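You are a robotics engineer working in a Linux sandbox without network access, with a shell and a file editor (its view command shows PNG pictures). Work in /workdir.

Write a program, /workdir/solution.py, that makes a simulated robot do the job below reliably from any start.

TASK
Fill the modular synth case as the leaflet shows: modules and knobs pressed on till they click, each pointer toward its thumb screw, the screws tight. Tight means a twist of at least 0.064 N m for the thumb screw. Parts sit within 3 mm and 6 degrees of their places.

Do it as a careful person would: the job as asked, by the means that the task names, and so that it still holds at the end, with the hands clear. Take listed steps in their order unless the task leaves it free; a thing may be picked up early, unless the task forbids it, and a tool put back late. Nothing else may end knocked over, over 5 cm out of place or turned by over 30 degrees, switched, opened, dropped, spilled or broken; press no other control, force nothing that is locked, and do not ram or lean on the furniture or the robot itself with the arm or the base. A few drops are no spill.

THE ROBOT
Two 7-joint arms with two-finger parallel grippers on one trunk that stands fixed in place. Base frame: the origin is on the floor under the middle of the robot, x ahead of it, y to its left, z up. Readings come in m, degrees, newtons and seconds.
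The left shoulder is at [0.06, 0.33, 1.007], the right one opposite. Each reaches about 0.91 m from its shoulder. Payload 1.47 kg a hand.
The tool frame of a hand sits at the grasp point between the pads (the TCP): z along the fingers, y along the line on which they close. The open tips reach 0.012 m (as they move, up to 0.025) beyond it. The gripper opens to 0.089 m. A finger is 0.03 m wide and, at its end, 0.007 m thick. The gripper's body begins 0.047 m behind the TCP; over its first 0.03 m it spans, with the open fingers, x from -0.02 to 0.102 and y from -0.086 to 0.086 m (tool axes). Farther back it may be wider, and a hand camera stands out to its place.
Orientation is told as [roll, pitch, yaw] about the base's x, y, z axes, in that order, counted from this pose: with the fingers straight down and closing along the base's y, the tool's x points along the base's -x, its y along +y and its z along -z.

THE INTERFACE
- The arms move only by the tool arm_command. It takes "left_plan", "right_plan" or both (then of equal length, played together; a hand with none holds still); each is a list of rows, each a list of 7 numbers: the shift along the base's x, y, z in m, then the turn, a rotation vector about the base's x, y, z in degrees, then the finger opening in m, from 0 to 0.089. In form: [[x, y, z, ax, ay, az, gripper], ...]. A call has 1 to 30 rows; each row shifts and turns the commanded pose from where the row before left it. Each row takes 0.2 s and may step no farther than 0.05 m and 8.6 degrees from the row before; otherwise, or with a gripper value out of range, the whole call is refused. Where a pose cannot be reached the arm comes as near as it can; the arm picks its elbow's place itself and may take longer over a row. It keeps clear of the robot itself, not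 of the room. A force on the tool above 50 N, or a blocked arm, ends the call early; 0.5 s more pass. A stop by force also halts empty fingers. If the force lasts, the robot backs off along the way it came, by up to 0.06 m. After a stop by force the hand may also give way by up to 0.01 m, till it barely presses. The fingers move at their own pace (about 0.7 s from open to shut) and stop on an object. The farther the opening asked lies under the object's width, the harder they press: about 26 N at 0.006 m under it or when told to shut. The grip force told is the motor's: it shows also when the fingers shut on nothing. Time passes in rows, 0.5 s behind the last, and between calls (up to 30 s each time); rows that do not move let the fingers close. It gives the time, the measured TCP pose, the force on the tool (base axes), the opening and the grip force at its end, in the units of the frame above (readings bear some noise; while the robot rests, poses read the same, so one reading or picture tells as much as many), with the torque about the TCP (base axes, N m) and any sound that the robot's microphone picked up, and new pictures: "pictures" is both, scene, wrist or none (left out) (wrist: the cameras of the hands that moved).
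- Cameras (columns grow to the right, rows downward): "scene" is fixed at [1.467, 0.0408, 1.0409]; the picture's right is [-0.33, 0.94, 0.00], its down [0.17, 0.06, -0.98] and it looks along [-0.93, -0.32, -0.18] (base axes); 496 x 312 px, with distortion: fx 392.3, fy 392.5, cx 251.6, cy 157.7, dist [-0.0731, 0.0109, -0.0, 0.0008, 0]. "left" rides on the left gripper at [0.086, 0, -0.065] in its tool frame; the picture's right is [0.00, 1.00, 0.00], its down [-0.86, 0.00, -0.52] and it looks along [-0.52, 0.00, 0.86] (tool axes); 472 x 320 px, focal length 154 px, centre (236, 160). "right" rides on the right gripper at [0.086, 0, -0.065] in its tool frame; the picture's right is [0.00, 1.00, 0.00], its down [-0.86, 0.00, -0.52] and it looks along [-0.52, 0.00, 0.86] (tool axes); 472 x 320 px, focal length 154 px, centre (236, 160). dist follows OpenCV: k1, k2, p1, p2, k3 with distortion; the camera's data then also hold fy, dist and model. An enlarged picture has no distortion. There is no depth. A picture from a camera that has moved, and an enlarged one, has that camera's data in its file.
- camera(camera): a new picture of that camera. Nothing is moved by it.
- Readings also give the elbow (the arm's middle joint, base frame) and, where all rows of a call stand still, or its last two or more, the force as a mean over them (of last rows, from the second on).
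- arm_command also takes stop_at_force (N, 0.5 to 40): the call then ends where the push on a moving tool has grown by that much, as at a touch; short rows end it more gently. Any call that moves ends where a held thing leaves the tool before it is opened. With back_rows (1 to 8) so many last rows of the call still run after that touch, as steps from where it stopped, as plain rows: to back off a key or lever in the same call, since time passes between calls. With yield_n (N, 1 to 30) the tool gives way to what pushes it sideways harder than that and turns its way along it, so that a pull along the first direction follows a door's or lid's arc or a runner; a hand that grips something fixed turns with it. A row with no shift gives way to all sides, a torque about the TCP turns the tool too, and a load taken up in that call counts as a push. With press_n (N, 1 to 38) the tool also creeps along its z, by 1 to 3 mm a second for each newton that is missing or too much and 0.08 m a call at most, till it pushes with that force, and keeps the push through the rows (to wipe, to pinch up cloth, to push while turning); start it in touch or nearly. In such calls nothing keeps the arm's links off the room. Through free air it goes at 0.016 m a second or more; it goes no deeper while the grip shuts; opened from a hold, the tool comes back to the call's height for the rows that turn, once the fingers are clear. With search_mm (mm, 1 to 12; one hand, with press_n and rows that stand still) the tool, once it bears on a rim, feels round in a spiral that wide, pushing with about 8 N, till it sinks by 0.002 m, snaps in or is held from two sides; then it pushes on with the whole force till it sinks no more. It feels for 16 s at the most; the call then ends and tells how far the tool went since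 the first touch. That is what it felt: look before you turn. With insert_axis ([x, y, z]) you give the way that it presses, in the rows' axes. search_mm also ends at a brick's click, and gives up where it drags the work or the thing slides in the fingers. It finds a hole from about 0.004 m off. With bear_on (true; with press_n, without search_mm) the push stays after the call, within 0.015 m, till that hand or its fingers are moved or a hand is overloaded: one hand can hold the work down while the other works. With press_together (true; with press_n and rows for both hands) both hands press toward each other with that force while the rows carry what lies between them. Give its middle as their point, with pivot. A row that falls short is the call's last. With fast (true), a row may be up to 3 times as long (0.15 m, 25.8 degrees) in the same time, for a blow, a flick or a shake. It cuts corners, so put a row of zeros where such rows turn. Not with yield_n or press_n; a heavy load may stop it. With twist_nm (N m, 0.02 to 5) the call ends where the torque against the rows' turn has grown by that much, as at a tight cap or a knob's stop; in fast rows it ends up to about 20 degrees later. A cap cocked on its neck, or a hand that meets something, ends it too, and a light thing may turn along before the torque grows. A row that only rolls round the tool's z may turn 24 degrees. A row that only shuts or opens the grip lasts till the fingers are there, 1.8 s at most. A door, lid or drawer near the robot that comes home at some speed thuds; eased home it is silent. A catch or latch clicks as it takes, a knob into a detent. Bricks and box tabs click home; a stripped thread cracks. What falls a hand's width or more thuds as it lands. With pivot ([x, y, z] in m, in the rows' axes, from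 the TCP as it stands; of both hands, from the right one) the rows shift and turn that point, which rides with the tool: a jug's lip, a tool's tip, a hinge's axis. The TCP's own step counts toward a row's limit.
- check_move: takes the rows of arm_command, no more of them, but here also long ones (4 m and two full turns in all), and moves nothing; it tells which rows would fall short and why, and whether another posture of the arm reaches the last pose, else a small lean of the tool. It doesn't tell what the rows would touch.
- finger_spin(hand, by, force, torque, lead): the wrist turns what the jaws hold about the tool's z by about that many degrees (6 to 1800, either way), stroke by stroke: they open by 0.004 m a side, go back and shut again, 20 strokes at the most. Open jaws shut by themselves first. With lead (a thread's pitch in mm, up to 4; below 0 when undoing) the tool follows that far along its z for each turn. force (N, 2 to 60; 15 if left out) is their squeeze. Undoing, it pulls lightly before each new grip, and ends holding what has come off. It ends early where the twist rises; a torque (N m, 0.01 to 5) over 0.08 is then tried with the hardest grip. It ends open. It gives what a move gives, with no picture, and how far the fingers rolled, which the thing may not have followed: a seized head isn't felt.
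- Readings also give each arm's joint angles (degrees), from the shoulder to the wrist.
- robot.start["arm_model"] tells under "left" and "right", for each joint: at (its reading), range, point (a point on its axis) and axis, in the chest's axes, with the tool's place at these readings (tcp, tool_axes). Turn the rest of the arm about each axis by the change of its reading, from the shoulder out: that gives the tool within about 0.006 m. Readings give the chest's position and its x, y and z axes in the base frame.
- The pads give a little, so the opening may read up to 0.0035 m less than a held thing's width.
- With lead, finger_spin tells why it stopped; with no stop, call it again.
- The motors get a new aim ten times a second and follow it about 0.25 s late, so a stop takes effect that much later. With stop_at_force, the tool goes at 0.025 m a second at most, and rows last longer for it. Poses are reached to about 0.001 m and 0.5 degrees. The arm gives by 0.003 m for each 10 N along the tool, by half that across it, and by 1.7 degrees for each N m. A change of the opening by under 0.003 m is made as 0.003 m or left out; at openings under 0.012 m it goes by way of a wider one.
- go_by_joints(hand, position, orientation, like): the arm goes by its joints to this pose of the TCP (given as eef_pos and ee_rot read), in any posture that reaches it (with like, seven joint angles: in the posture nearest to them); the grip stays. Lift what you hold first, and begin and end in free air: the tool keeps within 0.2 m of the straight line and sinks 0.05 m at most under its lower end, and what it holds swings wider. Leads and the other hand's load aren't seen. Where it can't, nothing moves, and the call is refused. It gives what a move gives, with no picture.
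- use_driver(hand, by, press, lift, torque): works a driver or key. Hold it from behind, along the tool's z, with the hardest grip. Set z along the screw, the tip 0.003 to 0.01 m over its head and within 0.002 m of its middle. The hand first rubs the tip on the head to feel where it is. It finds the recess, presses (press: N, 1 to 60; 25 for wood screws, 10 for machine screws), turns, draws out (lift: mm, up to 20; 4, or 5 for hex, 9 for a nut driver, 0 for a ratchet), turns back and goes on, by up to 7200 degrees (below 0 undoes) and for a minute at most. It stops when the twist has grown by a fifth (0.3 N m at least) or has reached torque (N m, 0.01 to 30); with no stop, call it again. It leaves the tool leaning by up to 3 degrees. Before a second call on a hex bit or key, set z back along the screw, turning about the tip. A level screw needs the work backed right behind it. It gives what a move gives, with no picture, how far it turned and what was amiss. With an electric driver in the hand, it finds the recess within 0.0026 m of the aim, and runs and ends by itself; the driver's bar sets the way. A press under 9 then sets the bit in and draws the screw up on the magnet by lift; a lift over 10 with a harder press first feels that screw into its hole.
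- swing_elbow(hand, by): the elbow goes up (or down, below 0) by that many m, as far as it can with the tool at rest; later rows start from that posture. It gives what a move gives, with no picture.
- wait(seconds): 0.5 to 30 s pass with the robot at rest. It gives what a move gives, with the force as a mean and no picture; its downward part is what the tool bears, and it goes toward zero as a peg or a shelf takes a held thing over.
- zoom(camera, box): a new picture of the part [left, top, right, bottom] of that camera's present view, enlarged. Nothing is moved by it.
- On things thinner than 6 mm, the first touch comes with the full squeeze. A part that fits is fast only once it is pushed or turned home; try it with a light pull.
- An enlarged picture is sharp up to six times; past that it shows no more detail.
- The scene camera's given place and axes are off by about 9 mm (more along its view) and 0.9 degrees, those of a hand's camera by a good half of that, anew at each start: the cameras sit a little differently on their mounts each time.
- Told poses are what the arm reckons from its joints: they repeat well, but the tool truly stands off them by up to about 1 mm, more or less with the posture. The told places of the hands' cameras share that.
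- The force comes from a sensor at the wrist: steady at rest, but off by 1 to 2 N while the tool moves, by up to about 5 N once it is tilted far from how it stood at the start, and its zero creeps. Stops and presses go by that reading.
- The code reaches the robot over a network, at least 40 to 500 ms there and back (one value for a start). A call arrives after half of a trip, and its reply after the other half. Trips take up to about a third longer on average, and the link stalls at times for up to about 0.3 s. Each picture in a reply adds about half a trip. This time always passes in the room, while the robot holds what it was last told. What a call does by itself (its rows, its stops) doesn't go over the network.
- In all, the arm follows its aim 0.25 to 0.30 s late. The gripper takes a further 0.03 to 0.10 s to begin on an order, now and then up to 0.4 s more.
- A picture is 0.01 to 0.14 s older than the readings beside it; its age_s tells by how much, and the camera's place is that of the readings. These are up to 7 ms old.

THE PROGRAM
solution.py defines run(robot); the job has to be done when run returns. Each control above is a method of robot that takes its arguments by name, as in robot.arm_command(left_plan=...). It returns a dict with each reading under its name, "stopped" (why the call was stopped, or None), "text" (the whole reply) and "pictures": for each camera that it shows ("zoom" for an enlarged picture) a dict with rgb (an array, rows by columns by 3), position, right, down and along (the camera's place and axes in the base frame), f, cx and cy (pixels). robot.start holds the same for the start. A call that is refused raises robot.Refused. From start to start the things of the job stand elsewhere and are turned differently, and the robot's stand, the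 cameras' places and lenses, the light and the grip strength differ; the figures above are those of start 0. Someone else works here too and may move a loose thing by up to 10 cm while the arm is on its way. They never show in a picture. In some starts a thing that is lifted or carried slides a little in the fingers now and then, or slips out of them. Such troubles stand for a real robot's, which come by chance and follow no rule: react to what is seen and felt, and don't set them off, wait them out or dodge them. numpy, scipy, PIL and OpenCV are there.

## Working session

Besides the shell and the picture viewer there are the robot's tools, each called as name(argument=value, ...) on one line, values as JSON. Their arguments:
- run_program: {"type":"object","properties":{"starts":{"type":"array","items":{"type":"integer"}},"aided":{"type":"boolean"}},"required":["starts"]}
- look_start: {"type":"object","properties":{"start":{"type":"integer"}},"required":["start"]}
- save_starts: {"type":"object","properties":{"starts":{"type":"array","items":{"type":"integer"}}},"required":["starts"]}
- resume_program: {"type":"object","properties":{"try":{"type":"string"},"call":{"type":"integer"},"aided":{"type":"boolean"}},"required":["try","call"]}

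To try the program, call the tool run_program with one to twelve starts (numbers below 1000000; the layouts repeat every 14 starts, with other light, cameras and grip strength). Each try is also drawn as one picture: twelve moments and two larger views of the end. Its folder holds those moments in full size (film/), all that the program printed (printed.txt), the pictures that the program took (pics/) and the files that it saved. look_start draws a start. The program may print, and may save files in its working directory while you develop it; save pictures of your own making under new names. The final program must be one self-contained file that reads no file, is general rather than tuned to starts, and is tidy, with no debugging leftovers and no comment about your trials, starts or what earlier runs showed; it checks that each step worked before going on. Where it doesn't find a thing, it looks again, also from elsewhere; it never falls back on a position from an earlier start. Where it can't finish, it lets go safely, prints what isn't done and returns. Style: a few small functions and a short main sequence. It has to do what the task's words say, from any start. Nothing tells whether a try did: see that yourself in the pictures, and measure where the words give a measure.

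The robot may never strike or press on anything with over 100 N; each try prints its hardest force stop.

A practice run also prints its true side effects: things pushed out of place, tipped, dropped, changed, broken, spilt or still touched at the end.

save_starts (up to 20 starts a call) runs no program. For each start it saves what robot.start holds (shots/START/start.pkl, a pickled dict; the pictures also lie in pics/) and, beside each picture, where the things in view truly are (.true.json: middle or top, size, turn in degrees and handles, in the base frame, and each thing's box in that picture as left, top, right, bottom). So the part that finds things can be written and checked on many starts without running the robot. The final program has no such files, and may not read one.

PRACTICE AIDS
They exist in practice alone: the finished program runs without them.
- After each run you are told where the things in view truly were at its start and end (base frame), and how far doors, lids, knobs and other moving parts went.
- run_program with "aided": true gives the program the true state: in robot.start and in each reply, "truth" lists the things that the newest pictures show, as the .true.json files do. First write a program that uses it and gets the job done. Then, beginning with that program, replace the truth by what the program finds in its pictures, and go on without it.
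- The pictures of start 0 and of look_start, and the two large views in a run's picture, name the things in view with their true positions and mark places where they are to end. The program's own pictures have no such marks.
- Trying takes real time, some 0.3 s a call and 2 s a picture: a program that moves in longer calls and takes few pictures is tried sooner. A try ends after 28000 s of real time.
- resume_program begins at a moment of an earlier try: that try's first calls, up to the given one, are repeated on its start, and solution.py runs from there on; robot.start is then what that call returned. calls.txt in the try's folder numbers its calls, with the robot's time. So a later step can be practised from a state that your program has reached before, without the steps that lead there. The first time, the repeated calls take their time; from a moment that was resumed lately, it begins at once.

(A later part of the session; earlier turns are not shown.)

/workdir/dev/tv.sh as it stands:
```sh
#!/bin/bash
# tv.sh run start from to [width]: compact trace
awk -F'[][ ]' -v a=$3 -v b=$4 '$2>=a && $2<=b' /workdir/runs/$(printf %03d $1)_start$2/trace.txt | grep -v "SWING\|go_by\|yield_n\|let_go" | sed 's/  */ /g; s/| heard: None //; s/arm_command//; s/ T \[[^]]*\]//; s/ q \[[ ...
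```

run_program(starts=[800,801,802,803,804,805,806,807,808,809,810,811], aided=false)

```text
start 800: the program ran to its end; ended at 1393 s after 607 calls; force stops 0; side effects: none; picture: runs/049_start800/film.png
truly, at the start (base frame, m): modular synth case middle [0.776, -0.121, 0.752], turned -180.0 degrees; oscillator module middle [0.617, 0.033, 0.756], turned -167.0 degrees; noise module middle [0.74, -0.263, 0.75], turned 90.0 degrees; filter module middle [0.502, 0.093, 0.756], turned -146.0 degrees; thumb screw middle [0.502, -0.28, 0.738], turned 21.0 degrees; thumb screw middle [0.606, -0.133, 0.738], turned -29.0 degrees; thumb screw middle [0.44, -0.231, 0.738], turned 97.0 degrees; blue knob middle [0.608, -0.268, 0.738], turned 128.0 degrees; red knob middle [0.57, -0.082, 0.738], turned 95.0 degrees; screw block middle [0.525, -0.222, 0.738], turned 180.0 degrees
truly, at the end (base frame, m): modular synth case middle [0.713, -0.149, 0.752], turned 170.0 degrees; oscillator module middle [0.758, -0.157, 0.764], turned 170.0 degrees; noise module middle [0.708, -0.148, 0.764], turned 169.0 degrees; filter module middle [0.663, -0.14, 0.764], turned 170.0 degrees; thumb screw middle [0.748, -0.212, 0.773], turned 124.0 degrees; thumb screw middle [0.698, -0.203, 0.773], turned 118.0 degrees; thumb screw middle [0.653, -0.195, 0.773], turned 129.0 degrees; blue knob middle [0.755, -0.175, 0.781], turned 167.0 degrees; red knob middle [0.66, -0.158, 0.781], turned 171.0 degrees; screw block middle [0.525, -0.223, 0.738], turned 180.0 degrees; modular synth leaflet middle [0.709, -0.43, 0.863], turned 179.0 degrees
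{'oscillator': [-0.6, 0.1, -0.7], 'noise': [-0.3, 0.4, -0.3], 'filter': [0.7, 0.1, -0.0], 'screw 1': [1.4, 0.3, -0.1], 'screw 2': [1.0, -0.1, -0.2], 'screw 3': [-0.6, 0.0, 0.5], 'blue knob': [1.4, 1.4, -2.5], 'red knob': [1.1, 1.0, 0.8]}
troubles: None clock 1393.4 calls 607
MB 586

start 801: the program ran to its end; ended at 1641 s after 703 calls; force stops 0; side effects: none; picture: runs/049_start801/film.png
truly, at the start (base frame, m): modular synth case middle [0.741, -0.107, 0.752], turned 2.0 degrees; oscillator module middle [0.569, -0.068, 0.756], turned -177.0 degrees; noise module middle [0.71, -0.235, 0.75], turned 87.0 degrees; filter module middle [0.489, -0.065, 0.756], turned -176.0 degrees; thumb screw middle [0.832, -0.312, 0.738], turned -153.0 degrees; thumb screw middle [0.56, -0.341, 0.738], turned -165.0 degrees; thumb screw middle [0.471, -0.328, 0.738], turned -176.0 degrees; blue knob middle [0.441, -0.37, 0.738], turned 97.0 degrees; red knob middle [0.722, -0.298, 0.738], turned 63.0 degrees; screw block middle [0.525, -0.272, 0.738], turned 180.0 degrees; modular synth leaflet middle [0.69, -0.484, 0.863], turned 180.0 degrees
truly, at the end (base frame, m): modular synth case middle [0.663, -0.122, 0.752], turned 1.0 degrees; oscillator module middle [0.617, -0.123, 0.764], turned 1.0 degrees; noise module middle [0.668, -0.122, 0.764], turned 2.0 degrees; filter module middle [0.714, -0.121, 0.764], turned 2.0 degrees; thumb screw middle [0.667, -0.066, 0.773], turned 152.0 degrees; thumb screw middle [0.616, -0.067, 0.773], turned 111.0 degrees; thumb screw middle [0.713, -0.065, 0.773], turned -39.0 degrees; blue knob middle [0.617, -0.105, 0.781], turned 1.0 degrees; red knob middle [0.713, -0.103, 0.781], turned 0.0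 degrees; screw block middle [0.525, -0.272, 0.738], turned -180.0 degrees; modular synth leaflet middle [0.69, -0.484, 0.863], turned 180.0 degrees
{'oscillator': [0.2, -0.1, 0.2], 'noise': [1.3, -0.1, 0.3], 'filter': [0.1, 0.2, -0.0], 'screw 1': [1.0, 0.4, 0.1], 'screw 2': [1.3, 0.8, 0.0], 'screw 3': [0.1, -0.4, 1.0], 'blue knob': [-0.6, 0.1, 0.4], 'red knob': [-0.1, -0.7, -1.1]}
troubles: ['[254] a move was stopped in row 5 : the held thing left the tool'] clock 1640.6 calls 703
MB 617

start 802: the program ran to its end; ended at 1767 s after 780 calls; force stops 0; side effects: none; picture: runs/049_start802/film.png
truly, at the start (base frame, m): modular synth case middle [0.701, -0.111, 0.752], turned -88.0 degrees; oscillator module middle [0.571, -0.017, 0.756], turned -7.0 degrees; noise module middle [0.87, -0.128, 0.75], turned -143.0 degrees; filter module middle [0.455, -0.067, 0.756], turned -179.0 degrees; thumb screw middle [0.416, -0.309, 0.738], turned 3.0 degrees; thumb screw middle [0.444, -0.227, 0.738], turned 63.0 degrees; thumb screw middle [0.594, -0.159, 0.738], turned -13.0 degrees; blue knob middle [0.555, -0.234, 0.738], turned -62.0 degrees; red knob middle [0.601, -0.246, 0.738], turned -94.0 degrees; screw block middle [0.525, -0.172, 0.738], turned 180.0 degrees; modular synth leaflet middle [0.69, -0.384, 0.863], turned 180.0 degrees
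truly, at the end (base frame, m): modular synth case middle [0.669, -0.117, 0.752], turned -77.0 degrees; oscillator module middle [0.658, -0.072, 0.764], turned -76.0 degrees; noise module middle [0.67, -0.121, 0.764], turned -76.0 degrees; filter module middle [0.681, -0.166, 0.764], turned -77.0 degrees; thumb screw middle [0.735, -0.153, 0.773], turned 46.0 degrees; thumb screw middle [0.724, -0.108, 0.773], turned -152.0 degrees; thumb screw middle [0.713, -0.059, 0.773], turned 109.0 degrees; blue knob middle [0.676, -0.068, 0.781], turned -77.0 degrees; red knob middle [0.698, -0.162, 0.781], turned -76.0 degrees; screw block middle [0.525, -0.172, 0.738], turned 180.0 degrees; modular synth leaflet middle [0.69, -0.384, 0.863], turned 180.0 degrees
{'oscillator': [0.1, -0.2, -0.6], 'noise': [0.1, 0.0, 0.2], 'filter': [0.2, -0.2, -0.3], 'screw 1': [1.1, -0.2, 0.4], 'screw 2': [1.6, -0.7, -0.3], 'screw 3': [0.8, 0.5, 1.0], 'blue knob': [0.7, 0.2, -0.4], 'red knob': [0.5, -0.1, 0.3]}
troubles: ['[353] a move was stopped in row 5 : the held thing left the tool'] clock 1766.6 calls 780
MB 546

start 803: the program ran to its end; ended at 1621 s after 697 calls; force stops 0; side effects: none; picture: runs/049_start803/film.png
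truly, at the start (base frame, m): modular synth case middle [0.702, -0.209, 0.752], turned -97.0 degrees; oscillator module middle [0.558, -0.258, 0.756], turned 178.0 degrees; noise module middle [0.906, -0.16, 0.75], turned 165.0 degrees; filter module middle [0.457, -0.199, 0.756], turned -157.0 degrees; thumb screw middle [0.438, -0.4, 0.738], turned 27.0 degrees; thumb screw middle [0.47, -0.304, 0.738], turned -146.0 degrees; thumb screw middle [0.729, -0.389, 0.738], turned 85.0 degrees; blue knob middle [0.49, -0.42, 0.738], turned 94.0 degrees; red knob middle [0.573, -0.455, 0.738], turned 151.0 degrees; screw block middle [0.525, -0.372, 0.738], turned 180.0 degrees; modular synth leaflet middle [0.69, -0.584, 0.863], turned 180.0 degrees
truly, at the end (base frame, m): modular synth case middle [0.684, -0.211, 0.752], turned -97.0 degrees; oscillator module middle [0.689, -0.166, 0.764], turned -97.0 degrees; noise module middle [0.683, -0.216, 0.764], turned -97.0 degrees; filter module middle [0.678, -0.261, 0.764], turned -96.0 degrees; thumb screw middle [0.739, -0.223, 0.773], turned 118.0 degrees; thumb screw middle [0.733, -0.268, 0.773], turned 103.0 degrees; thumb screw middle [0.745, -0.173, 0.773], turned 117.0 degrees; blue knob middle [0.707, -0.168, 0.781], turned -96.0 degrees; red knob middle [0.696, -0.263, 0.781], turned -95.0 degrees; screw block middle [0.525, -0.372, 0.738], turned -180.0 degrees
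{'oscillator': [0.0, 0.4, -0.1], 'noise': [0.1, 0.5, 0.7], 'filter': [0.1, 0.6, 0.3], 'screw 1': [0.8, 0.1, 0.8], 'screw 2': [0.5, -1.4, 0.8], 'screw 3': [0.5, -0.2, 0.8], 'blue knob': [1.3, -0.2, 1.1], 'red knob': [0.7, 0.4, 1.3]}
troubles: None clock 1620.6 calls 697
MB 215

start 804: the program ran to its end; ended at 1508 s after 670 calls; force stops 0; side effects: none; picture: runs/049_start804/film.png
truly, at the start (base frame, m): modular synth case middle [0.748, -0.2, 0.752], turned -168.0 degrees; oscillator module middle [0.553, -0.169, 0.756], turned 177.0 degrees; noise module middle [0.929, -0.27, 0.756], turned 180.0 degrees; filter module middle [0.491, 0.006, 0.756], turned 157.0 degrees; thumb screw middle [0.532, -0.349, 0.738], turned -129.0 degrees; thumb screw middle [0.578, -0.329, 0.738], turned 161.0 degrees; thumb screw middle [0.718, -0.078, 0.738], turned -29.0 degrees; blue knob middle [0.703, -0.348, 0.738], turned -123.0 degrees; red knob middle [0.419, -0.259, 0.738], turned 69.0 degrees; screw block middle [0.525, -0.272, 0.738], turned 180.0 degrees; modular synth leaflet middle [0.69, -0.484, 0.863], turned 180.0 degrees
truly, at the end (base frame, m): modular synth case middle [0.712, -0.181, 0.752], turned 180.0 degrees; oscillator module middle [0.758, -0.181, 0.764], turned -180.0 degrees; noise module middle [0.707, -0.181, 0.764], turned 179.0 degrees; filter module middle [0.662, -0.181, 0.764], turned 179.0 degrees; thumb screw middle [0.707, -0.237, 0.773], turned 134.0 degrees; thumb screw middle [0.758, -0.237, 0.773], turned 108.0 degrees; thumb screw middle [0.661, -0.237, 0.773], turned 101.0 degrees; blue knob middle [0.758, -0.199, 0.781], turned -179.0 degrees; red knob middle [0.661, -0.199, 0.781],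 turned 180.0 degrees; screw block middle [0.525, -0.272, 0.738], turned 180.0 degrees; modular synth leaflet middle [0.69, -0.484, 0.863], turned 180.0 degrees
{'oscillator': [-0.1, 0.1, 0.4], 'noise': [-0.0, 0.1, 0.4], 'filter': [0.5, -0.0, 0.5], 'screw 1': [0.2, -0.3, 1.2], 'screw 2': [1.0, -0.6, 0.2], 'screw 3': [1.3, -0.4, -0.8], 'blue knob': [1.0, 0.7, 0.6], 'red knob': [0.3, 0.7, -0.1]}
troubles: ['[544] the blue knob is no longer where it was'] clock 1508.1 calls 670
MB 601

start 805: the program ran to its end; ended at 1394 s after 635 calls; force stops 0; side effects: none; picture: runs/049_start805/film.png
truly, at the start (base frame, m): modular synth case middle [0.77, -0.239, 0.752], turned -92.0 degrees; oscillator module middle [0.568, -0.139, 0.756], turned 3.0 degrees; noise module middle [0.906, -0.2, 0.75], turned -7.0 degrees; filter module middle [0.471, -0.165, 0.756], turned 165.0 degrees; thumb screw middle [0.478, -0.323, 0.738], turned 15.0 degrees; thumb screw middle [0.631, -0.186, 0.738], turned 101.0 degrees; thumb screw middle [0.69, -0.072, 0.738], turned 136.0 degrees; blue knob middle [0.521, -0.347, 0.738], turned 7.0 degrees; red knob middle [0.665, -0.142, 0.738], turned -16.0 degrees; screw block middle [0.525, -0.272, 0.738], turned 180.0 degrees; modular synth leaflet middle [0.69, -0.484, 0.863], turned 180.0 degrees
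truly, at the end (base frame, m): modular synth case middle [0.691, -0.228, 0.752], turned -92.0 degrees; oscillator module middle [0.693, -0.183, 0.764], turned -92.0 degrees; noise module middle [0.691, -0.233, 0.764], turned -92.0 degrees; filter module middle [0.689, -0.279, 0.764], turned -93.0 degrees; thumb screw middle [0.747, -0.236, 0.773], turned 107.0 degrees; thumb screw middle [0.749, -0.185, 0.773], turned 100.0 degrees; thumb screw middle [0.745, -0.281, 0.773], turned 87.0 degrees; blue knob middle [0.711, -0.183, 0.781], turned -93.0 degrees; red knob middle [0.707, -0.28, 0.781], turned -94.0 degrees; screw block middle [0.526, -0.273, 0.738], turned 179.0 degrees; modular synth leaflet middle [0.69, -0.484, 0.863], turned 180.0 degrees
{'oscillator': [-0.2, -0.1, 0.1], 'noise': [-0.4, 0.4, 0.3], 'filter': [-0.2, -0.0, -0.5], 'screw 1': [1.1, -0.5, -0.6], 'screw 2': [0.5, -1.0, 0.7], 'screw 3': [0.6, -0.2, -0.1], 'blue knob': [0.5, -0.0, -0.9], 'red knob': [0.2, -0.8, -1.5]}
troubles: None clock 1394.2 calls 635
MB 233

start 806: the program ran to its end; ended at 1759 s after 711 calls; force stops 0; side effects: none; picture: runs/049_start806/film.png
truly, at the start (base frame, m): modular synth case middle [0.726, -0.079, 0.752], turned 77.0 degrees; oscillator module middle [0.583, -0.073, 0.756], turned 176.0 degrees; noise module middle [0.87, -0.296, 0.75], turned 112.0 degrees; filter module middle [0.458, -0.156, 0.756], turned 170.0 degrees; thumb screw middle [0.556, 0.036, 0.738], turned 178.0 degrees; thumb screw middle [0.632, -0.282, 0.738], turned -8.0 degrees; thumb screw middle [0.761, -0.349, 0.738], turned -48.0 degrees; blue knob middle [0.726, -0.268, 0.738], turned 171.0 degrees; red knob middle [0.626, -0.339, 0.738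], turned 124.0 degrees; screw block middle [0.525, -0.272, 0.738], turned 180.0 degrees; modular synth leaflet middle [0.7, -0.484, 0.863], turned 180.0 degrees
truly, at the end (base frame, m): modular synth case middle [0.726, -0.08, 0.752], turned 77.0 degrees; oscillator module middle [0.716, -0.124, 0.764], turned 77.0 degrees; noise module middle [0.727, -0.075, 0.764], turned 77.0 degrees; filter module middle [0.737, -0.03, 0.764], turned 77.0 degrees; thumb screw middle [0.683, -0.018, 0.773], turned 64.0 degrees; thumb screw middle [0.661, -0.112, 0.773], turned 106.0 degrees; thumb screw middle [0.673, -0.062, 0.773], turned 95.0 degrees; blue knob middle [0.699, -0.12, 0.781], turned 77.0 degrees; red knob middle [0.72, -0.026, 0.781], turned 76.0 degrees; screw block middle [0.525, -0.272, 0.738], turned 179.0 degrees; modular synth leaflet middle [0.7, -0.484, 0.863], turned 180.0 degrees
{'oscillator': [-0.0, -0.2, -0.3], 'noise': [-0.1, 0.7, -0.0], 'filter': [-0.2, -0.1, -0.1], 'screw 1': [0.3, 0.1, -0.0], 'screw 2': [-0.2, 0.8, 0.1], 'screw 3': [-0.1, 0.2, 0.1], 'blue knob': [0.7, 0.1, -0.2], 'red knob': [0.3, 0.6, -1.2]}
troubles: ['[109] the noise is no longer where it was', '[305] a move was stopped in row 5 : the held thing left the tool'] clock 1758.8 calls 711
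MB 593

start 807: the program ran to its end; ended at 1713 s after 707 calls; force stops 0; side effects: none; picture: runs/049_start807/film.png
truly, at the start (base frame, m): modular synth case middle [0.738, -0.287, 0.752], turned 180.0 degrees; oscillator module middle [0.566, -0.255, 0.756], turned -180.0 degrees; noise module middle [0.919, -0.25, 0.75], turned 6.0 degrees; filter module middle [0.493, -0.234, 0.756], turned -179.0 degrees; thumb screw middle [0.731, -0.411, 0.738], turned 6.0 degrees; thumb screw middle [0.664, -0.411, 0.738], turned -109.0 degrees; thumb screw middle [0.536, -0.44, 0.738], turned -113.0 degrees; blue knob middle [0.614, -0.442, 0.738], turned 61.0 degrees; red knob middle [0.698, -0.061, 0.738], turned -40.0 degrees; screw block middle [0.525, -0.372, 0.738], turned 180.0 degrees; modular synth leaflet middle [0.688, -0.578, 0.863], turned 178.0 degrees
truly, at the end (base frame, m): modular synth case middle [0.717, -0.278, 0.752], turned -180.0 degrees; oscillator module middle [0.762, -0.278, 0.764], turned -179.0 degrees; noise module middle [0.712, -0.278, 0.764], turned -180.0 degrees; filter module middle [0.666, -0.278, 0.764], turned -179.0 degrees; thumb screw middle [0.762, -0.334, 0.773], turned 101.0 degrees; thumb screw middle [0.712, -0.334, 0.773], turned 95.0 degrees; thumb screw middle [0.666, -0.334, 0.773], turned 104.0 degrees; blue knob middle [0.763, -0.296, 0.781], turned -179.0 degrees; red knob middle [0.666, -0.296, 0.781], turned -179.0 degrees; screw block middle [0.524, -0.373, 0.738], turned -180.0 degrees
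{'oscillator': [0.8, 0.2, -0.0], 'noise': [-0.2, 0.0, -0.3], 'filter': [0.6, 0.0, -0.2], 'screw 1': [0.9, -1.1, -0.3], 'screw 2': [0.5, -0.7, 0.4], 'screw 3': [0.8, -0.6, -0.2], 'blue knob': [0.2, 0.6, 0.5], 'red knob': [1.0, -1.0, 0.4]}
troubles: ['[583] the blue knob does not sit well in the fingers'] clock 1713.0 calls 707
MB 587

start 808: the program ran to its end; ended at 2106 s after 1080 calls; force stops 0; side effects: none; picture: runs/049_start808/film.png
truly, at the start (base frame, m): modular synth case middle [0.748, -0.183, 0.752], turned -74.0 degrees; oscillator module middle [0.575, -0.165, 0.756], turned -164.0 degrees; noise module middle [0.911, -0.333, 0.756], turned -170.0 degrees; filter module middle [0.48, -0.261, 0.756], turned 175.0 degrees; thumb screw middle [0.784, -0.342, 0.738], turned -92.0 degrees; thumb screw middle [0.486, -0.443, 0.738], turned 58.0 degrees; thumb screw middle [0.416, -0.295, 0.738], turned 70.0 degrees; blue knob middle [0.436, -0.161, 0.738], turned -79.0 degrees; red knob middle [0.682, -0.382, 0.738], turned 86.0 degrees; screw block middle [0.525, -0.372, 0.738], turned 180.0 degrees; modular synth leaflet middle [0.69, -0.584, 0.863], turned 180.0 degrees
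truly, at the end (base frame, m): modular synth case middle [0.681, -0.156, 0.752], turned -76.0 degrees; oscillator module middle [0.67, -0.112, 0.764], turned -76.0 degrees; noise module middle [0.682, -0.161, 0.764], turned -76.0 degrees; filter module middle [0.693, -0.206, 0.764], turned -77.0 degrees; thumb screw middle [0.737, -0.148, 0.773], turned -177.0 degrees; thumb screw middle [0.725, -0.099, 0.773], turned 106.0 degrees; thumb screw middle [0.747, -0.193, 0.773], turned 91.0 degrees; blue knob middle [0.688, -0.108, 0.781], turned -76.0 degrees; red knob middle [0.711, -0.202, 0.781], turned -78.0 degrees; screw block middle [0.525, -0.373, 0.738], turned -179.0 degrees
{'oscillator': [-0.3, 0.1, -0.2], 'noise': [-0.3, -0.0, 0.1], 'filter': [-0.0, 0.0, -0.3], 'screw 1': [1.1, -0.0, 0.9], 'screw 2': [1.0, -0.4, 1.1], 'screw 3': [0.6, 0.5, 1.0], 'blue knob': [1.0, 0.7, 0.2], 'red knob': [0.4, -1.2, -1.5]}
troubles: ['[129] the noise does not sit well in the fingers', '[302] the screw 2 is no longer where it was', '[397] the screw 2 was not found', '[493] the screw 2 was not found', '[587] the screw 2 was not found'] clock 2105.8 calls 1080
MB 582

start 809: the program ran to its end; ended at 1413 s after 639 calls; force stops 0; side effects: none; picture: runs/049_start809/film.png
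truly, at the start (base frame, m): modular synth case middle [0.687, -0.316, 0.752], turned 88.0 degrees; oscillator module middle [0.671, -0.089, 0.756], turned -177.0 degrees; noise module middle [0.882, -0.22, 0.75], turned 51.0 degrees; filter module middle [0.545, -0.163, 0.756], turned -179.0 degrees; thumb screw middle [0.432, -0.412, 0.738], turned 162.0 degrees; thumb screw middle [0.498, -0.425, 0.738], turned 116.0 degrees; thumb screw middle [0.552, -0.31, 0.738], turned -13.0 degrees; blue knob middle [0.545, -0.431, 0.738], turned -17.0 degrees; red knob middle [0.545, -0.272, 0.738], turned 171.0 degrees; screw block middle [0.525, -0.372, 0.738], turned 180.0 degrees; modular synth leaflet middle [0.704, -0.57, 0.863], turned 178.0 degrees
truly, at the end (base frame, m): modular synth case middle [0.685, -0.316, 0.752], turned 89.0 degrees; oscillator module middle [0.684, -0.362, 0.764], turned 89.0 degrees; noise module middle [0.685, -0.311, 0.765], turned 89.0 degrees; filter module middle [0.686, -0.265, 0.764], turned 89.0 degrees; thumb screw middle [0.63, -0.264, 0.773], turned 122.0 degrees; thumb screw middle [0.629, -0.31, 0.773], turned 139.0 degrees; thumb screw middle [0.628, -0.361, 0.773], turned 98.0 degrees; blue knob middle [0.666, -0.362, 0.781], turned 89.0 degrees; red knob middle [0.668, -0.265, 0.781], turned 87.0 degrees; screw block middle [0.526, -0.373, 0.738], turned -180.0 degrees
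{'oscillator': [-0.0, 0.2, 0.2], 'noise': [0.2, 0.3, -0.1], 'filter': [-0.2, 0.2, -0.4], 'screw 1': [0.2, -0.2, 0.6], 'screw 2': [1.0, -0.5, 1.3], 'screw 3': [0.3, -0.7, -0.8], 'blue knob': [0.8, -0.5, 1.0], 'red knob': [0.4, -0.8, -0.2]}
troubles: ['[115] the noise is no longer where it was'] clock 1413.2 calls 639
MB 553

start 810: the program ran to its end; ended at 2513 s after 1158 calls; force stops 0; side effects: none; picture: runs/049_start810/film.png
truly, at the start (base frame, m): modular synth case middle [0.806, -0.001, 0.752], turned -16.0 degrees; oscillator module middle [0.61, 0.059, 0.756], turned -5.0 degrees; noise module middle [0.758, -0.179, 0.75], turned -84.0 degrees; filter module middle [0.492, 0.068, 0.756], turned -27.0 degrees; thumb screw middle [0.619, -0.159, 0.738], turned -10.0 degrees; thumb screw middle [0.567, -0.109, 0.738], turned 11.0 degrees; thumb screw middle [0.633, -0.228, 0.738], turned -41.0 degrees; blue knob middle [0.431, -0.086, 0.738], turned 108.0 degrees; red knob middle [0.623, -0.094, 0.738], turned -123.0 degrees; screw block middle [0.525, -0.172, 0.738], turned 180.0 degrees; modular synth leaflet middle [0.69, -0.384, 0.863], turned 180.0 degrees
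truly, at the end (base frame, m): modular synth case middle [0.578, 0.026, 0.752], turned -23.0 degrees; oscillator module middle [0.536, 0.044, 0.765], turned -22.0 degrees; noise module middle [0.583, 0.024, 0.764], turned -22.0 degrees; filter module middle [0.625, 0.006, 0.764], turned -23.0 degrees; thumb screw middle [0.558, 0.095, 0.773], turned 115.0 degrees; thumb screw middle [0.604, 0.075, 0.773], turned 50.0 degrees; thumb screw middle [0.646, 0.058, 0.773], turned -62.0 degrees; blue knob middle [0.543, 0.06, 0.781], turned -24.0 degrees; red knob middle [0.632, 0.023, 0.781], turned -21.0 degrees; screw block middle [0.526, -0.175, 0.738], turned -177.0 degrees; modular synth leaflet middle [0.69, -0.384, 0.863], turned 180.0 degrees
{'oscillator': [-0.6, 0.0, -0.4], 'noise': [0.5, -0.2, -0.3], 'filter': [1.0, -0.6, -0.3], 'screw 1': [1.3, -0.4, 1.0], 'screw 2': [-0.4, 0.5, -0.9], 'screw 3': [-0.8, -0.3, 1.4], 'blue knob': [0.1, -1.3, -0.7], 'red knob': [-0.6, -0.2, 1.5]}
troubles: ['[284] the screw 3 is no longer where it was', '[340] a move was stopped in row 4 : the held thing left the tool', '[484] the screw 2 fell off the block', '[510] a move was stopped in row 5 : the held thing left the tool', '[660] the screw 2 fell off the block', '[746] a move was stopped in row 3 : the held thing left the tool'] clock 2512.9 calls 1158
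MB 563

start 811: the program ran to its end; ended at 1464 s after 690 calls; force stops 0; side effects: none; picture: runs/049_start811/film.png
truly, at the start (base frame, m): modular synth case middle [0.754, -0.237, 0.752], turned 5.0 degrees; oscillator module middle [0.585, -0.052, 0.756], turned -159.0 degrees; noise module middle [0.928, -0.292, 0.756], turned 168.0 degrees; filter module middle [0.463, -0.048, 0.756], turned 172.0 degrees; thumb screw middle [0.589, -0.324, 0.738], turned -157.0 degrees; thumb screw middle [0.483, -0.346, 0.738], turned -39.0 degrees; thumb screw middle [0.702, -0.031, 0.738], turned 175.0 degrees; blue knob middle [0.733, -0.345, 0.738], turned -174.0 degrees; red knob middle [0.425, -0.405, 0.738], turned 32.0 degrees; screw block middle [0.525, -0.272, 0.738], turned 180.0 degrees; modular synth leaflet middle [0.692, -0.475, 0.863], turned -180.0 degrees
truly, at the end (base frame, m): modular synth case middle [0.711, -0.217, 0.752], turned 21.0 degrees; oscillator module middle [0.669, -0.233, 0.764], turned 21.0 degrees; noise module middle [0.716, -0.215, 0.764], turned 21.0 degrees; filter module middle [0.759, -0.199, 0.764], turned 21.0 degrees; thumb screw middle [0.697, -0.163, 0.773], turned 127.0 degrees; thumb screw middle [0.739, -0.147, 0.773], turned 101.0 degrees; thumb screw middle [0.649, -0.18, 0.773], turned 135.0 degrees; blue knob middle [0.662, -0.216, 0.781], turned 21.0 degrees; red knob middle [0.753, -0.182, 0.781], turned 21.0 degrees; screw block middle [0.525, -0.272, 0.738], turned -180.0 degrees; modular synth leaflet middle [0.692, -0.476, 0.863], turned -180.0 degrees
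{'oscillator': [0.2, 0.2, -0.2], 'noise': [0.9, 0.1, 0.2], 'filter': [-0.4, -0.1, 0.4], 'screw 1': [0.6, 0.3, -0.3], 'screw 2': [1.6, 0.8, 0.2], 'screw 3': [1.0, -0.1, 0.0], 'blue knob': [0.7, -0.9, -0.3], 'red knob': [-0.1, -0.5, 0.5]}
troubles: None clock 1463.6 calls 690
MB 569
```

```bash
cd /workdir; grep -l leant runs/049*/trace.txt; dev/tv.sh 49 808 285 700 170 | grep -v "SWING" | awk 'NR<=130'
```

```text
[286] fit 131 screw 3 0.74 [ 561.3 -372.8 747.5] d [ 0.3 0. 0.1 0. -0. -0.2]
[286] stand screw 2
[286] locate block
[291] fit 132 block 1.00 [ 525.9 -371.9 737.1] d [ 0.9 1. 0.1 -0. -0. -0. ]
[291] locate screw 2
[296] fit 133 screw 2 0.90 [ 784.4 -342.2 737.2] d [ 0. 0.2 0.1 -0. 0. 0.2]
[296] plan screw 2 w21 c0.30 t10@-1 > t10@0 table [ 555.6 -121.3 756. ] False 180.1s
[302] fit 134 screw 2 0.25 [ 784.5 -343.5 737.1] d [ 0.1 -1.3 -0. 0. -0. 0.4]
[302] !! TROUBLE the screw 2 is no longer where it was
[302] recover
[306] stand screw 2
[306] locate block
[312] fit 135 block 1.00 [ 525.9 -372. 736.9] d [-0. -0.2 -0.1 0. -0. -0.1]
[312] locate screw 2
[317] fit 136 screw 2 0.35 [ 784.9 -343. 737.2] d [ 0.4 -0.9 -0. 0. -0. 0.7]
[322] fit 137 screw 2 0.44 [ 785.5 -342.5 737.2] d [ 1. -0.3 -0. -0. -0. 1.1]
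[322] survey
[349] fit 138 screw 2 0.45 [ 955.4 -485.8 737. ] d [ 0.2 -0.7 -2.6 -21.8 -89.8 38.9]
[354] fit 139 screw 2 0.44 [ 958.7 -486.9 736.4] d [ 3.5 -1.8 -3.2 29.2 -56.2 121.4]
[359] fit 140 screw 2 0.46 [ 828.6 -262.7 776.7] d [ 5.9 -10.1 -2.6 -50.2 76.2 -28.3]
[363] fit 141 screw 2 0.42 [ 824.5 -262.2 776.7] d [ 1.8 -9.6 -2.6 -50.3 76.1 -28.1]
[370] fit 142 screw 2 0.23 [ 472.6 -540.1 739.6] d [-0.1 -0. -0. 0. 0. -0.4]
[376] fit 143 screw 2 0.37 [ 469.3 -567. 736.4] d [ -3.4 -26.9 -3.2 148. -14.6 -66.6]
[382] fit 144 screw 2 0.17 [ 465. -565.1 739.6] d [-0.2 0. -0. -0. 0. 0.5]
[388] fit 145 screw 2 0.41 [ 476.2 -541.7 737. ] d [ 11. 23.4 -2.6 43.5 -90.7 78.5]
[391] fit 146 screw 2 0.53 [ 718.7 -290.4 776.7] d [ 1. -7.8 -2.6 52.5 -104.2 114.3]
[397] fit 147 screw 2 0.53 [ 715.4 -283.4 776.1] d [ -2.3 -0.8 -3.2 -52.5 -8.4 -54.8]
[397] !! TROUBLE the screw 2 was not found
[397] recover
[401] stand screw 2
[401] locate block
[409] fit 148 block 1.00 [ 526. -372. 737.] d [ 0.1 0. 0.1 -0. 0. 0.1]
[409] locate screw 2
[414] fit 149 screw 2 0.35 [ 784.8 -343. 737.2] d [ 0.4 -0.8 -0. 0. -0. 1.2]
[419] fit 150 screw 2 0.45 [ 785.5 -342.4 737.2] d [ 1.1 -0.2 -0. -0. -0. 1.3]
[419] survey
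[446] fit 151 screw 2 0.39 [ 952.9 -486.3 739.6] d [ -2.3 -1.2 -0. 111.7 -141.1 -0. ]
[451] fit 152 screw 2 0.42 [ 958.5 -487. 736.4] d [ 3.3 -1.9 -3.2 28.9 -56.3 120.9]
[456] fit 153 screw 2 0.43 [ 825.8 -263.3 776.7] d [ 3.1 -10.7 -2.6 -50.2 76.2 -28.3]
[460] fit 154 screw 2 0.48 [ 828.1 -259. 776.7] d [ 5.4 -6.4 -2.6 26.4 104.7 -98.3]
[469] fit 155 screw 2 0.22 [ 474.7 -532.6 739.6] d [-0.5 -0. -0. -0. 0. 0. ]
[473] fit 156 screw 2 0.43 [ 475.6 -559.3 737. ] d [ 0.4 -26.7 -2.6 29.1 85.3 10.8]
[479] fit 157 screw 2 0.18 [ 467.9 -557.4 739.6] d [ 0.2 0.2 -0. -0. 0. -0. ]
[485] fit 158 screw 2 0.43 [ 477.5 -533.7 737. ] d [ 9.8 23.9 -2.6 -42.8 90.8 77.9]
[488] fit 159 screw 2 0.45 [ 713.9 -280. 776. ] d [ -3.8 2.6 -3.2 -56.8 22. -110.2]
[493] fit 160 screw 2 0.58 [ 717.3 -287.7 776.6] d [ -0.4 -5.1 -2.7 60.7 -103.2 118.6]
[493] !! TROUBLE the screw 2 was not found
[493] recover
[497] stand screw 2
[497] locate block
[504] fit 161 block 1.00 [ 525.7 -371.9 737. ] d [-0.3 0. 0. -0. -0. -0. ]
[504] locate screw 2
[509] fit 162 screw 2 0.33 [ 784.8 -343. 737.2] d [ 0.4 -0.9 0. 0. -0. 0.9]
[515] fit 163 screw 2 0.45 [ 785.4 -342.6 737.2] d [ 1. -0.4 0. -0. -0. 1.1]
[515] survey
[538] fit 164 screw 2 0.45 [ 828.1 -260.1 776.6] d [ 2.9 -5. -2.6 -90.7 -1.7 21.9]
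[542] fit 165 screw 2 0.44 [ 824.7 -262.4 776.7] d [ -0.5 -7.3 -2.6 -72.1 -75.4 89.6]
[551] fit 166 screw 2 0.48 [ 959.4 -486.6 737. ] d [ 4.2 -1.5 -2.6 -27. -90.8 54.2]
[556] fit 167 screw 2 0.42 [ 958.9 -486.8 736.4] d [ 3.7 -1.7 -3.2 23.7 -62. 132.6]
[562] fit 168 screw 2 0.24 [ 472.8 -537.6 739.6] d [ 0.1 0. 0. 0. 0. -0.8]
[568] fit 169 screw 2 0.35 [ 470.7 -568.2 736.4] d [ -2. -30.6 -3.2 145.7 -0.6 -62.7]
[571] fit 170 screw 2 0.51 [ 718.1 -280.1 776.7] d [ 2.9 0. -2.6 -118.9 -16.4 -118.9]
[577] fit 171 screw 2 0.51 [ 718.5 -287.5 776.6] d [ 3.3 -7.4 -2.7 -52.4 -78.5 -52.4]
[582] fit 172 screw 2 0.49 [374.1 54.1 737. ] d [ 18.9 -23.3 -2.6 120.4 -13.4 -120.4]
[587] fit 173 screw 2 0.52 [378.2 72.6 737. ] d [ 23. -4.8 -2.6 -63.6 78.2 79.4]
[587] !! TROUBLE the screw 2 was not found
[587] recover
[591] stand screw 2
[591] locate block
[599] fit 174 block 1.00 [ 525.7 -371.9 737. ] d [-0. -0. -0. -0. -0. -0.]
[599] locate screw 2
[604] fit 175 screw 2 0.34 [ 784.3 -343.1 737.2] d [-0.1 -0.9 0. 0. -0. 1.2]
[610] fit 176 screw 2 0.46 [ 785.4 -342.3 737.2] d [ 1. -0.1 -0. -0. -0. 1.2]
[610] survey
[636] fit 177 screw 2 0.45 [ 959.7 -486.4 736.4] d [ 4.5 -1.3 -3.2 8.6 -60.2 109.9]
[641] fit 178 screw 2 0.43 [ 958.7 -487. 736.4] d [ 3.5 -1.9 -3.2 23.7 -62. 132.6]
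[647] fit 179 screw 2 0.24 [ 472.8 -537.6 739.6] d [ 0.1 0. 0. -0. 0. -0.8]
[652] fit 180 screw 2 0.32 [ 476. -546.9 739.6] d [ 3.3 -9.3 0. -180. -0.2 0. ]
[655] fit 181 screw 2 0.46 [ 719.8 -285.9 776.7] d [ 4.6 -3.3 -2.6 -77. -49.2 -29.5]
[659] fit 182 screw 2 0.51 [ 719.6 -287.3 776.7] d [ 4.4 -4.7 -2.6 -76.9 -49.3 -29.3]
[663] fit 183 screw 2 0.50 [ 826.2 -252.5 776.7] d [ 1. 2.6 -2.6 -2.5 114.9 -111.5]
[667] fit 184 screw 2 0.50 [ 829.3 -259. 776.7] d [ 4.1 -3.9 -2.6 -90.9 -7.9 27.9]
[671] fit 185 screw 2 0.87 [ 839.1 -293.5 737.1] d [ -3.6 1.6 -2.4 64.8 -86.7 -98.9]
[671] plan screw 2 none
[671] draw_case
[676] fit 186 noise 0.90 [ 749.9 -187.9 763. ] d [-0. 0.3 0. 0. -0. 0. ]
[679] *  {} | stop: F [-5.7, -11.5, 2.1] p [0.7557, -0.1644, 0.7984] w 0.0258
[681] *  {'stop_at_force': 25} | stop:  6 : touch F [-0.7, -0.6, 1.6] p [0.7557, -0.1646, 0.7982] w 0.0258
[684] locate case
[687] fit 187 case 0.93 [ 769.9 -157.1 751.2] d [ -2.9 -15.4 0.2 -0. -0. -2.6]
[687] locate screw 2
[689] fit 188 screw 2 0.78 [ 838.8 -293.7 737.2] d [-0.2 -0.2 0.1 -0. -0. 0.2]
[689] plan screw 2 w21 c0.23 t60@61 > t60@90 table [ 559. -134.9 754. ] False 52.7s
[698] fit 189 screw 2 0.92 [ 838.7 -293.5 737.2] d [-0.1 0.1 0. 0. 0. -0.2]
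[699] *  {'stop_at_force': 3} | stop:  9 : touch F [-0.7, -0.2, 0.7] p [0.8314, -0.3053, 0.7553] w 0.0303
```

```bash
cd /workdir/dev; cat t2.py | head -60; sed -n 1,40p show.py; dev/tv.sh 2>/dev/null; cd ..; dev/tv.sh 49 810 280 780 150 | grep -v "SWING" | grep -v "locate block\|block 1.00\|block 0.9" | awk 'NR<=170'
```

```text
from surv import *
# assembly fit versus single fits, in the views of the case
def state(i,s):
    arm=Arm(FakeRobot(0));arm.places=dict(i['places']);arm.tool=i['tool'];arm.held=i['held'];arm.grasp=i['grasp'];arm.white=i['white'];arm.opening=i['opening']
    arm.grid=level_grid(arm.linkage.shoulder+(620,170,0),(330,440),2.5);arm.grid[...,2]=arm.places['table'][2,3]
    for n,(b,S) in SEATS.items():
        if n in arm.places and n!=arm.held and near(arm.places[n],arm.places[b]@S,6,8 if n not in SCREWS else 400): arm.bases[n]=b
    return arm
if __name__=='__main__':
  for run,s in [(19,4),(19,9),(19,10),(19,12),(19,13),(17,2),(17,7)]:
    I=ims(run,s)
    for i in I.values():
        arm=state(i,s)
        if i['name']=='case' and not i['held'] and len([b for b in BAYS if b in arm.bases])==3:
            v=view_of(i);T,share=best_fit(arm,'case',[i['T']],[v]);arm.note('case',T)
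            out=[]
            for m in BAYS:
                arm.places[m]=T@SEATS[m][1]
                M,sh=best_fit(arm,m,[T@SEATS[m][1]],[v],(1,1,.01,.01,.01,1))
                out.append((gap(SEATS[m][1],inv(T)@M)[[0,1,5]].round(1).tolist(),round(sh,2)))
            print(run,s,i['n'],round(share,2),gap(i['T'],T).round(1),out)
import sys,pickle,cv2,glob,numpy as np
sys.path.insert(0,'/workdir/dev')
from viz import tile
ims=[]
args=sys.argv[1:]
run=None
for a in args:
    if a.startswith('r'):
        run=pickle.load(open(glob.glob(f'/workdir/runs/{int(a[1:]):03d}_*/ims.pkl')[0],'rb')) if '_' not in a else pickle.load(open(f'/workdir/runs/{int(a[1:].split("_")[0]):03d}_start{a.split("_")[1]}/ims.pkl','rb'))
    else:
        lo,hi=(map(int,a.split(':')) if ':' in a else (int(a),int(a)))
        ims+=[cv2.imdecode(i['jpg'],1) for i in run if lo<=i['n']<=hi]
cv2.imwrite('/workdir/pics/a.png',tile(ims[:20],min(4,len(ims))))
[284] fit 128 screw 3 0.14 [ 632. -227.4 736.3] d [ 0.2 0. -0. 0. 0. 0.2]
[284] !! TROUBLE the screw 3 is no longer where it was
[284] recover
[288] stand screw 3
[293] locate screw 3
[296] fit 130 screw 3 0.16 [ 631.3 -227.5 736.3] d [-0.4 -0.1 0. -0. -0. 0.4]
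[301] fit 131 screw 3 0.17 [ 632.2 -227. 736.3] d [ 0.4 0.5 0. 0. 0. -1.1]
[301] survey
[326] fit 132 screw 3 0.94 [ 546. -243.9 736.2] d [ -6.4 3.8 -2.5 -22.3 -87.2 -2.3]
[326] plan screw 3 w16 c0.35 t10@164 > t75@-90 block [ 560.4 -154.8 769.1] True 4.0s
[334] fit 133 screw 3 0.94 [ 545.6 -243.5 736.4] d [-0.4 0.3 0.2 -0. -0. -0.3]
[335] *  {'stop_at_force': 3} | stop:  9 : touch F [-0.2, -0.1, 0.8] p [0.5646, -0.2492, 0.7564] w 0.0252
[340] *  {} | stop:  4 : the held thing left the tool F [-0.4, 0.2, 0.3] p [0.5443, -0.2191, 0.7804] w 0.0
[340] !! TROUBLE a move was  4 (right hand): the held thing left the tool; the commanded pose is now the measured one
[340] recover
[344] stand screw 3
[349] locate screw 3
[354] fit 135 screw 3 0.96 [ 523.5 -226.2 736.2] d [-0.5 -8.6 -1.9 25.8 -9.2 2.1]
[354] plan screw 3 w16 c0.35 t10@151 > t75@-75 block [ 519.8 -155.3 768.8] True 3.3s
[361] fit 136 screw 3 0.96 [ 523.6 -225.9 736.3] d [0. 0.3 0.1 0. 0. 0.1]
[362] *  {'stop_at_force': 3} | stop:  9 : touch F [-0.1, -0.1, 0.7] p [0.541, -0.2351, 0.7564] w 0.0248
[372] fit 137 screw 3 held 0.88 [ 524. -172.8 778.4] d [ 0.1 0.1 0. -0.1 0.3 -0.4]
[375] fit 139 screw 3 held 0.91 [ 524.8 -172.9 771.6] d [-0. 0. 0. 0. 0.1 -0.3]
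[381] locate screw 3
[390] fit 140 screw 3 0.86 [ 523.9 -172.8 746.5] d [-1.1 -0.7 0.1 -0. -0. 1.1]
[390] stand screw 2
[392] locate screw 2
[397] fit 142 screw 2 0.85 [ 565.9 -108.9 736.3] d [ 0.6 -0.2 0. 0. -0. 0.2]
[397] plan screw 2 w16 c0.35 t10@-169 > t75@-90 block [ 560.7 -154.5 769. ] True 10.0s
[403] fit 143 screw 2 0.94 [ 565.4 -109. 736.5] d [-0.5 -0.1 0.1 -0. 0. 0.4]
[404] *  {'stop_at_force': 3} | stop:  9 : touch F [-0.4, -0.2, 0.7] p [0.5849, -0.1051, 0.7565] w 0.0248
[415] fit 144 screw 2 held 0.92 [ 561. -171.6 778.9] d [ 0.1 0.7 -0. 0.9 -0.2 1. ]
[418] fit 146 screw 2 held 0.94 [ 560.3 -173.1 771.5] d [ 0. -0.1 -0.1 -0.1 -0.2 0.9]
[423] locate screw 2
[433] fit 147 screw 2 0.14 [ 561.2 -171.5 746.6] d [ 0. 0.4 -0. -0. 0. -0.1]
[438] fit 148 screw 2 0.13 [ 561.3 -171.8 746.6] d [ 0.2 0.1 -0. 0. 0. 0.4]
[446] fit 150 screw 2 0.13 [ 560.7 -171.2 746.8] d [-0.1 0.5 0. -0. -0. 0.1]
[451] fit 151 screw 2 0.11 [ 561.1 -171.5 746.8] d [ 0.2 0.3 0. -0. 0. -0.1]
[456] fit 152 screw 2 0.16 [ 561. -171.3 746.8] d [ 0.1 0.5 0. -0. 0. -0. ]
[461] fit 153 screw 2 0.41 [ 546.2 -189.8 752.1] d [-14.6 -18. 5.3 -0.4 90. 0.4]
[461] survey
[484] fit 154 screw 2 0.96 [ 555.3 -204.7 736.2] d [ -2. 5.4 -2.5 -61.1 -85.9 -92.3]
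[484] !! TROUBLE the screw 2 fell off the block
[484] recover
[488] stand screw 2
[490] locate screw 2
[493] fit 156 screw 2 0.95 [ 555.6 -204.3 736.3] d [ 0.3 0.4 0.2 0. -0. -0.6]
[493] plan screw 2 w16 c0.53 t10@-97 > t10@0 table [538.7 -61.4 758.8] False 63.3s
[503] fit 157 screw 2 0.95 [ 555.8 -203.1 736.4] d [ 0.3 1.1 0.1 0. -0. 0.2]
[504] *  {'stop_at_force': 3} | stop:  10 : touch F [-0.1, 0.1, 1.1] p [0.5551, -0.2129, 0.7566] w 0.0245
[510] *  {} | stop:  5 : the held thing left the tool F [-0.2, 0.0, 0.2] p [0.5465, -0.0953, 0.7842] w 0.0
[510] !! TROUBLE a move was  5 (right hand): the held thing left the tool; the commanded pose is now the measured one
[510] recover
[514] stand screw 2
[520] locate screw 2
[525] fit 159 screw 2 0.13 [536.8 -89.9 735.8] d [ 0.1 1. -0. -0. -0. -0.9]
[531] fit 160 screw 2 0.11 [536.1 -90.6 735.8] d [-0.6 0.3 0. 0. 0. 0.3]
[531] survey
[557] fit 161 screw 2 0.77 [ 595. -115.9 735.7] d [ 2.7 1.7 -3. -74.3 109.8 -31.8]
[557] plan screw 2 w16 c0.47 t41@4 > t5@60 block [ 485. -178.9 773.4] True 1.4s
[567] fit 162 screw 2 0.85 [ 596.3 -116.1 736. ] d [ 1.3 -0.2 0.3 -0. 0. -4.1]
[568] *  {'stop_at_force': 3} | stop:  10 : touch F [-0.3, 0.2, 0.4] p [0.5834, -0.1164, 0.7575] w 0.0248
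[579] fit 163 screw 2 held 0.51 [ 489.2 -172. 778.3] d [-1. -1. -5.9 -4.7 3.2 -1.1]
[582] fit 165 screw 2 held 0.56 [ 491.3 -167.6 770.2] d [ 2.2 4.1 -1.4 20.1 -10.3 0.3]
[587] locate screw 2
[594] fit 166 screw 2 0.25 [ 489.2 -172.2 746.9] d [ 0.1 -0. -0. 0. 0. 0.6]
[602] fit 167 screw 2 0.23 [ 489. -171.9 746.9] d [-0.1 0.2 -0. -0. -0. 0.8]
[611] fit 169 screw 2 0.27 [ 488.7 -171.8 746.6] d [ 0.2 0. 0. -0. 0. 0.1]
[619] fit 170 screw 2 0.21 [ 488.5 -171.9 746.6] d [ 0. -0.1 -0. -0. 0. -0.1]
[627] fit 171 screw 2 0.43 [ 463.5 -174. 738.7] d [ -25.1 -2.2 -7.9 -0. -0. -141. ]
[635] fit 172 screw 2 0.37 [ 459.9 -171.9 736.1] d [-28.7 -0.1 -10.4 0. 90. -0. ]
[635] survey
[660] fit 173 screw 2 0.90 [ 494.1 -161.9 752.4] d [ -5.7 -1.8 -2.4 70.7 -56.7 19.9]
[660] !! TROUBLE the screw 2 fell off the block
[660] recover
[664] stand screw 2
[669] locate screw 2
[674] fit 175 screw 2 0.94 [ 494.5 -161.8 752.4] d [ 0.4 0.1 0.1 0. -0. -0.4]
[674] tow screw 2
[682] *  {'stop_at_force': 3} | stop:  5 : touch F [-0.4, 0.3, 0.9] p [0.496, -0.1581, 0.7854] w 0.0
[686] locate screw 2
[692] fit 176 screw 2 0.47 [ 496.4 -155.3 752.1] d [15.1 -0.7 -0.3 -0. 0. 29. ]
[700] fit 177 screw 2 0.21 [ 480.9 -154.1 752.4] d [-0.3 0.5 -0. 0. -0. 0.3]
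[700] survey
[723] fit 178 screw 2 0.95 [ 499.6 -135.1 736.4] d [ -0.2 5. -2.4 -72.2 -90.7 -113. ]
[723] plan screw 2 w16 c0.41 t0@-118 > t0@0 table [521.6 -61.4 754.4] False 43.3s
[735] fit 179 screw 2 0.97 [ 500. -133.9 736.5] d [ 0.5 1.2 0.1 0. -0. -0.3]
[736] *  {'stop_at_force': 3} | stop:  10 : touch F [-0.1, 0.5, 0.6] p [0.5031, -0.1277, 0.7546] w 0.0248
[745] fit 180 screw 2 held 0.93 [529. -61.5 762.6] d [0.3 0.1 1.1 0.2 0.1 0.2]
[746] *  {'stop_at_force': 10} | stop:  3 : the held thing left the tool F [-0.1, 0.3, -0.3] p [0.5211, -0.0611, 0.7771] w 0.0
[746] !! TROUBLE a move was  3 (right hand): the held thing left the tool; the commanded pose is now the measured one
[746] recover
[750] stand screw 2
[755] locate screw 2
[760] fit 182 screw 2 0.94 [521.6 -70. 736.3] d [ -6.8 -8.9 0.4 0.2 -0.1 -34.5]
[760] plan screw 2 w16 c0.35 t10@146 > t75@-87 block [ 560.7 -155.9 769. ] True 1.6s
[765] fit 183 screw 2 0.93 [521.7 -69.6 736.4] d [0. 0.4 0.2 0. 0. 0.3]
[766] *  {'stop_at_force': 3} | stop:  9 : touch F [0.2, 0.4, 0.1] p [0.5379, -0.0802, 0.7563] w 0.0248
[774] fit 184 screw 2 held 0.90 [ 561.1 -174.1 780.3] d [ 0.1 0.2 0.4 0.1 -0.3 1.1]
[778] fit 186 screw 2 held 0.90 [ 561.7 -173.6 771.1] d [ 0. 0. 0. 0.1 -0.2 1.2]
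```

```bash
cd /workdir; python dev/show.py r49_810 143:147 153:154 162:166; dev/tv.sh 49 810 403 434 220;  dev/tv.sh 49 810 567 590 220
```

```text
[403] fit 143 screw 2 0.94 [ 565.4 -109. 736.5] d [-0.5 -0.1 0.1 -0. 0. 0.4]
[404] *  {'stop_at_force': 3} | stop:  9 : touch F [-0.4, -0.2, 0.7] p [0.5849, -0.1051, 0.7565] w 0.0248
[415] fit 144 screw 2 held 0.92 [ 561. -171.6 778.9] d [ 0.1 0.7 -0. 0.9 -0.2 1. ]
[417] fit 145 block 0.99 [ 525.2 -171.7 736.1] d [ 0.5 0.3 -0.1 0. -0. -0.2]
[418] fit 146 screw 2 held 0.94 [ 560.3 -173.1 771.5] d [ 0. -0.1 -0.1 -0.1 -0.2 0.9]
[423] locate screw 2
[433] fit 147 screw 2 0.14 [ 561.2 -171.5 746.6] d [ 0. 0.4 -0. -0. 0. -0.1]
[567] fit 162 screw 2 0.85 [ 596.3 -116.1 736. ] d [ 1.3 -0.2 0.3 -0. 0. -4.1]
[568] *  {'stop_at_force': 3} | stop:  10 : touch F [-0.3, 0.2, 0.4] p [0.5834, -0.1164, 0.7575] w 0.0248
[579] fit 163 screw 2 held 0.51 [ 489.2 -172. 778.3] d [-1. -1. -5.9 -4.7 3.2 -1.1]
[581] fit 164 block 1.00 [ 525.1 -172.3 736.4] d [ 0.1 -0.3 0.1 -0. -0. -0.2]
[582] fit 165 screw 2 held 0.56 [ 491.3 -167.6 770.2] d [ 2.2 4.1 -1.4 20.1 -10.3 0.3]
[587] locate screw 2
```

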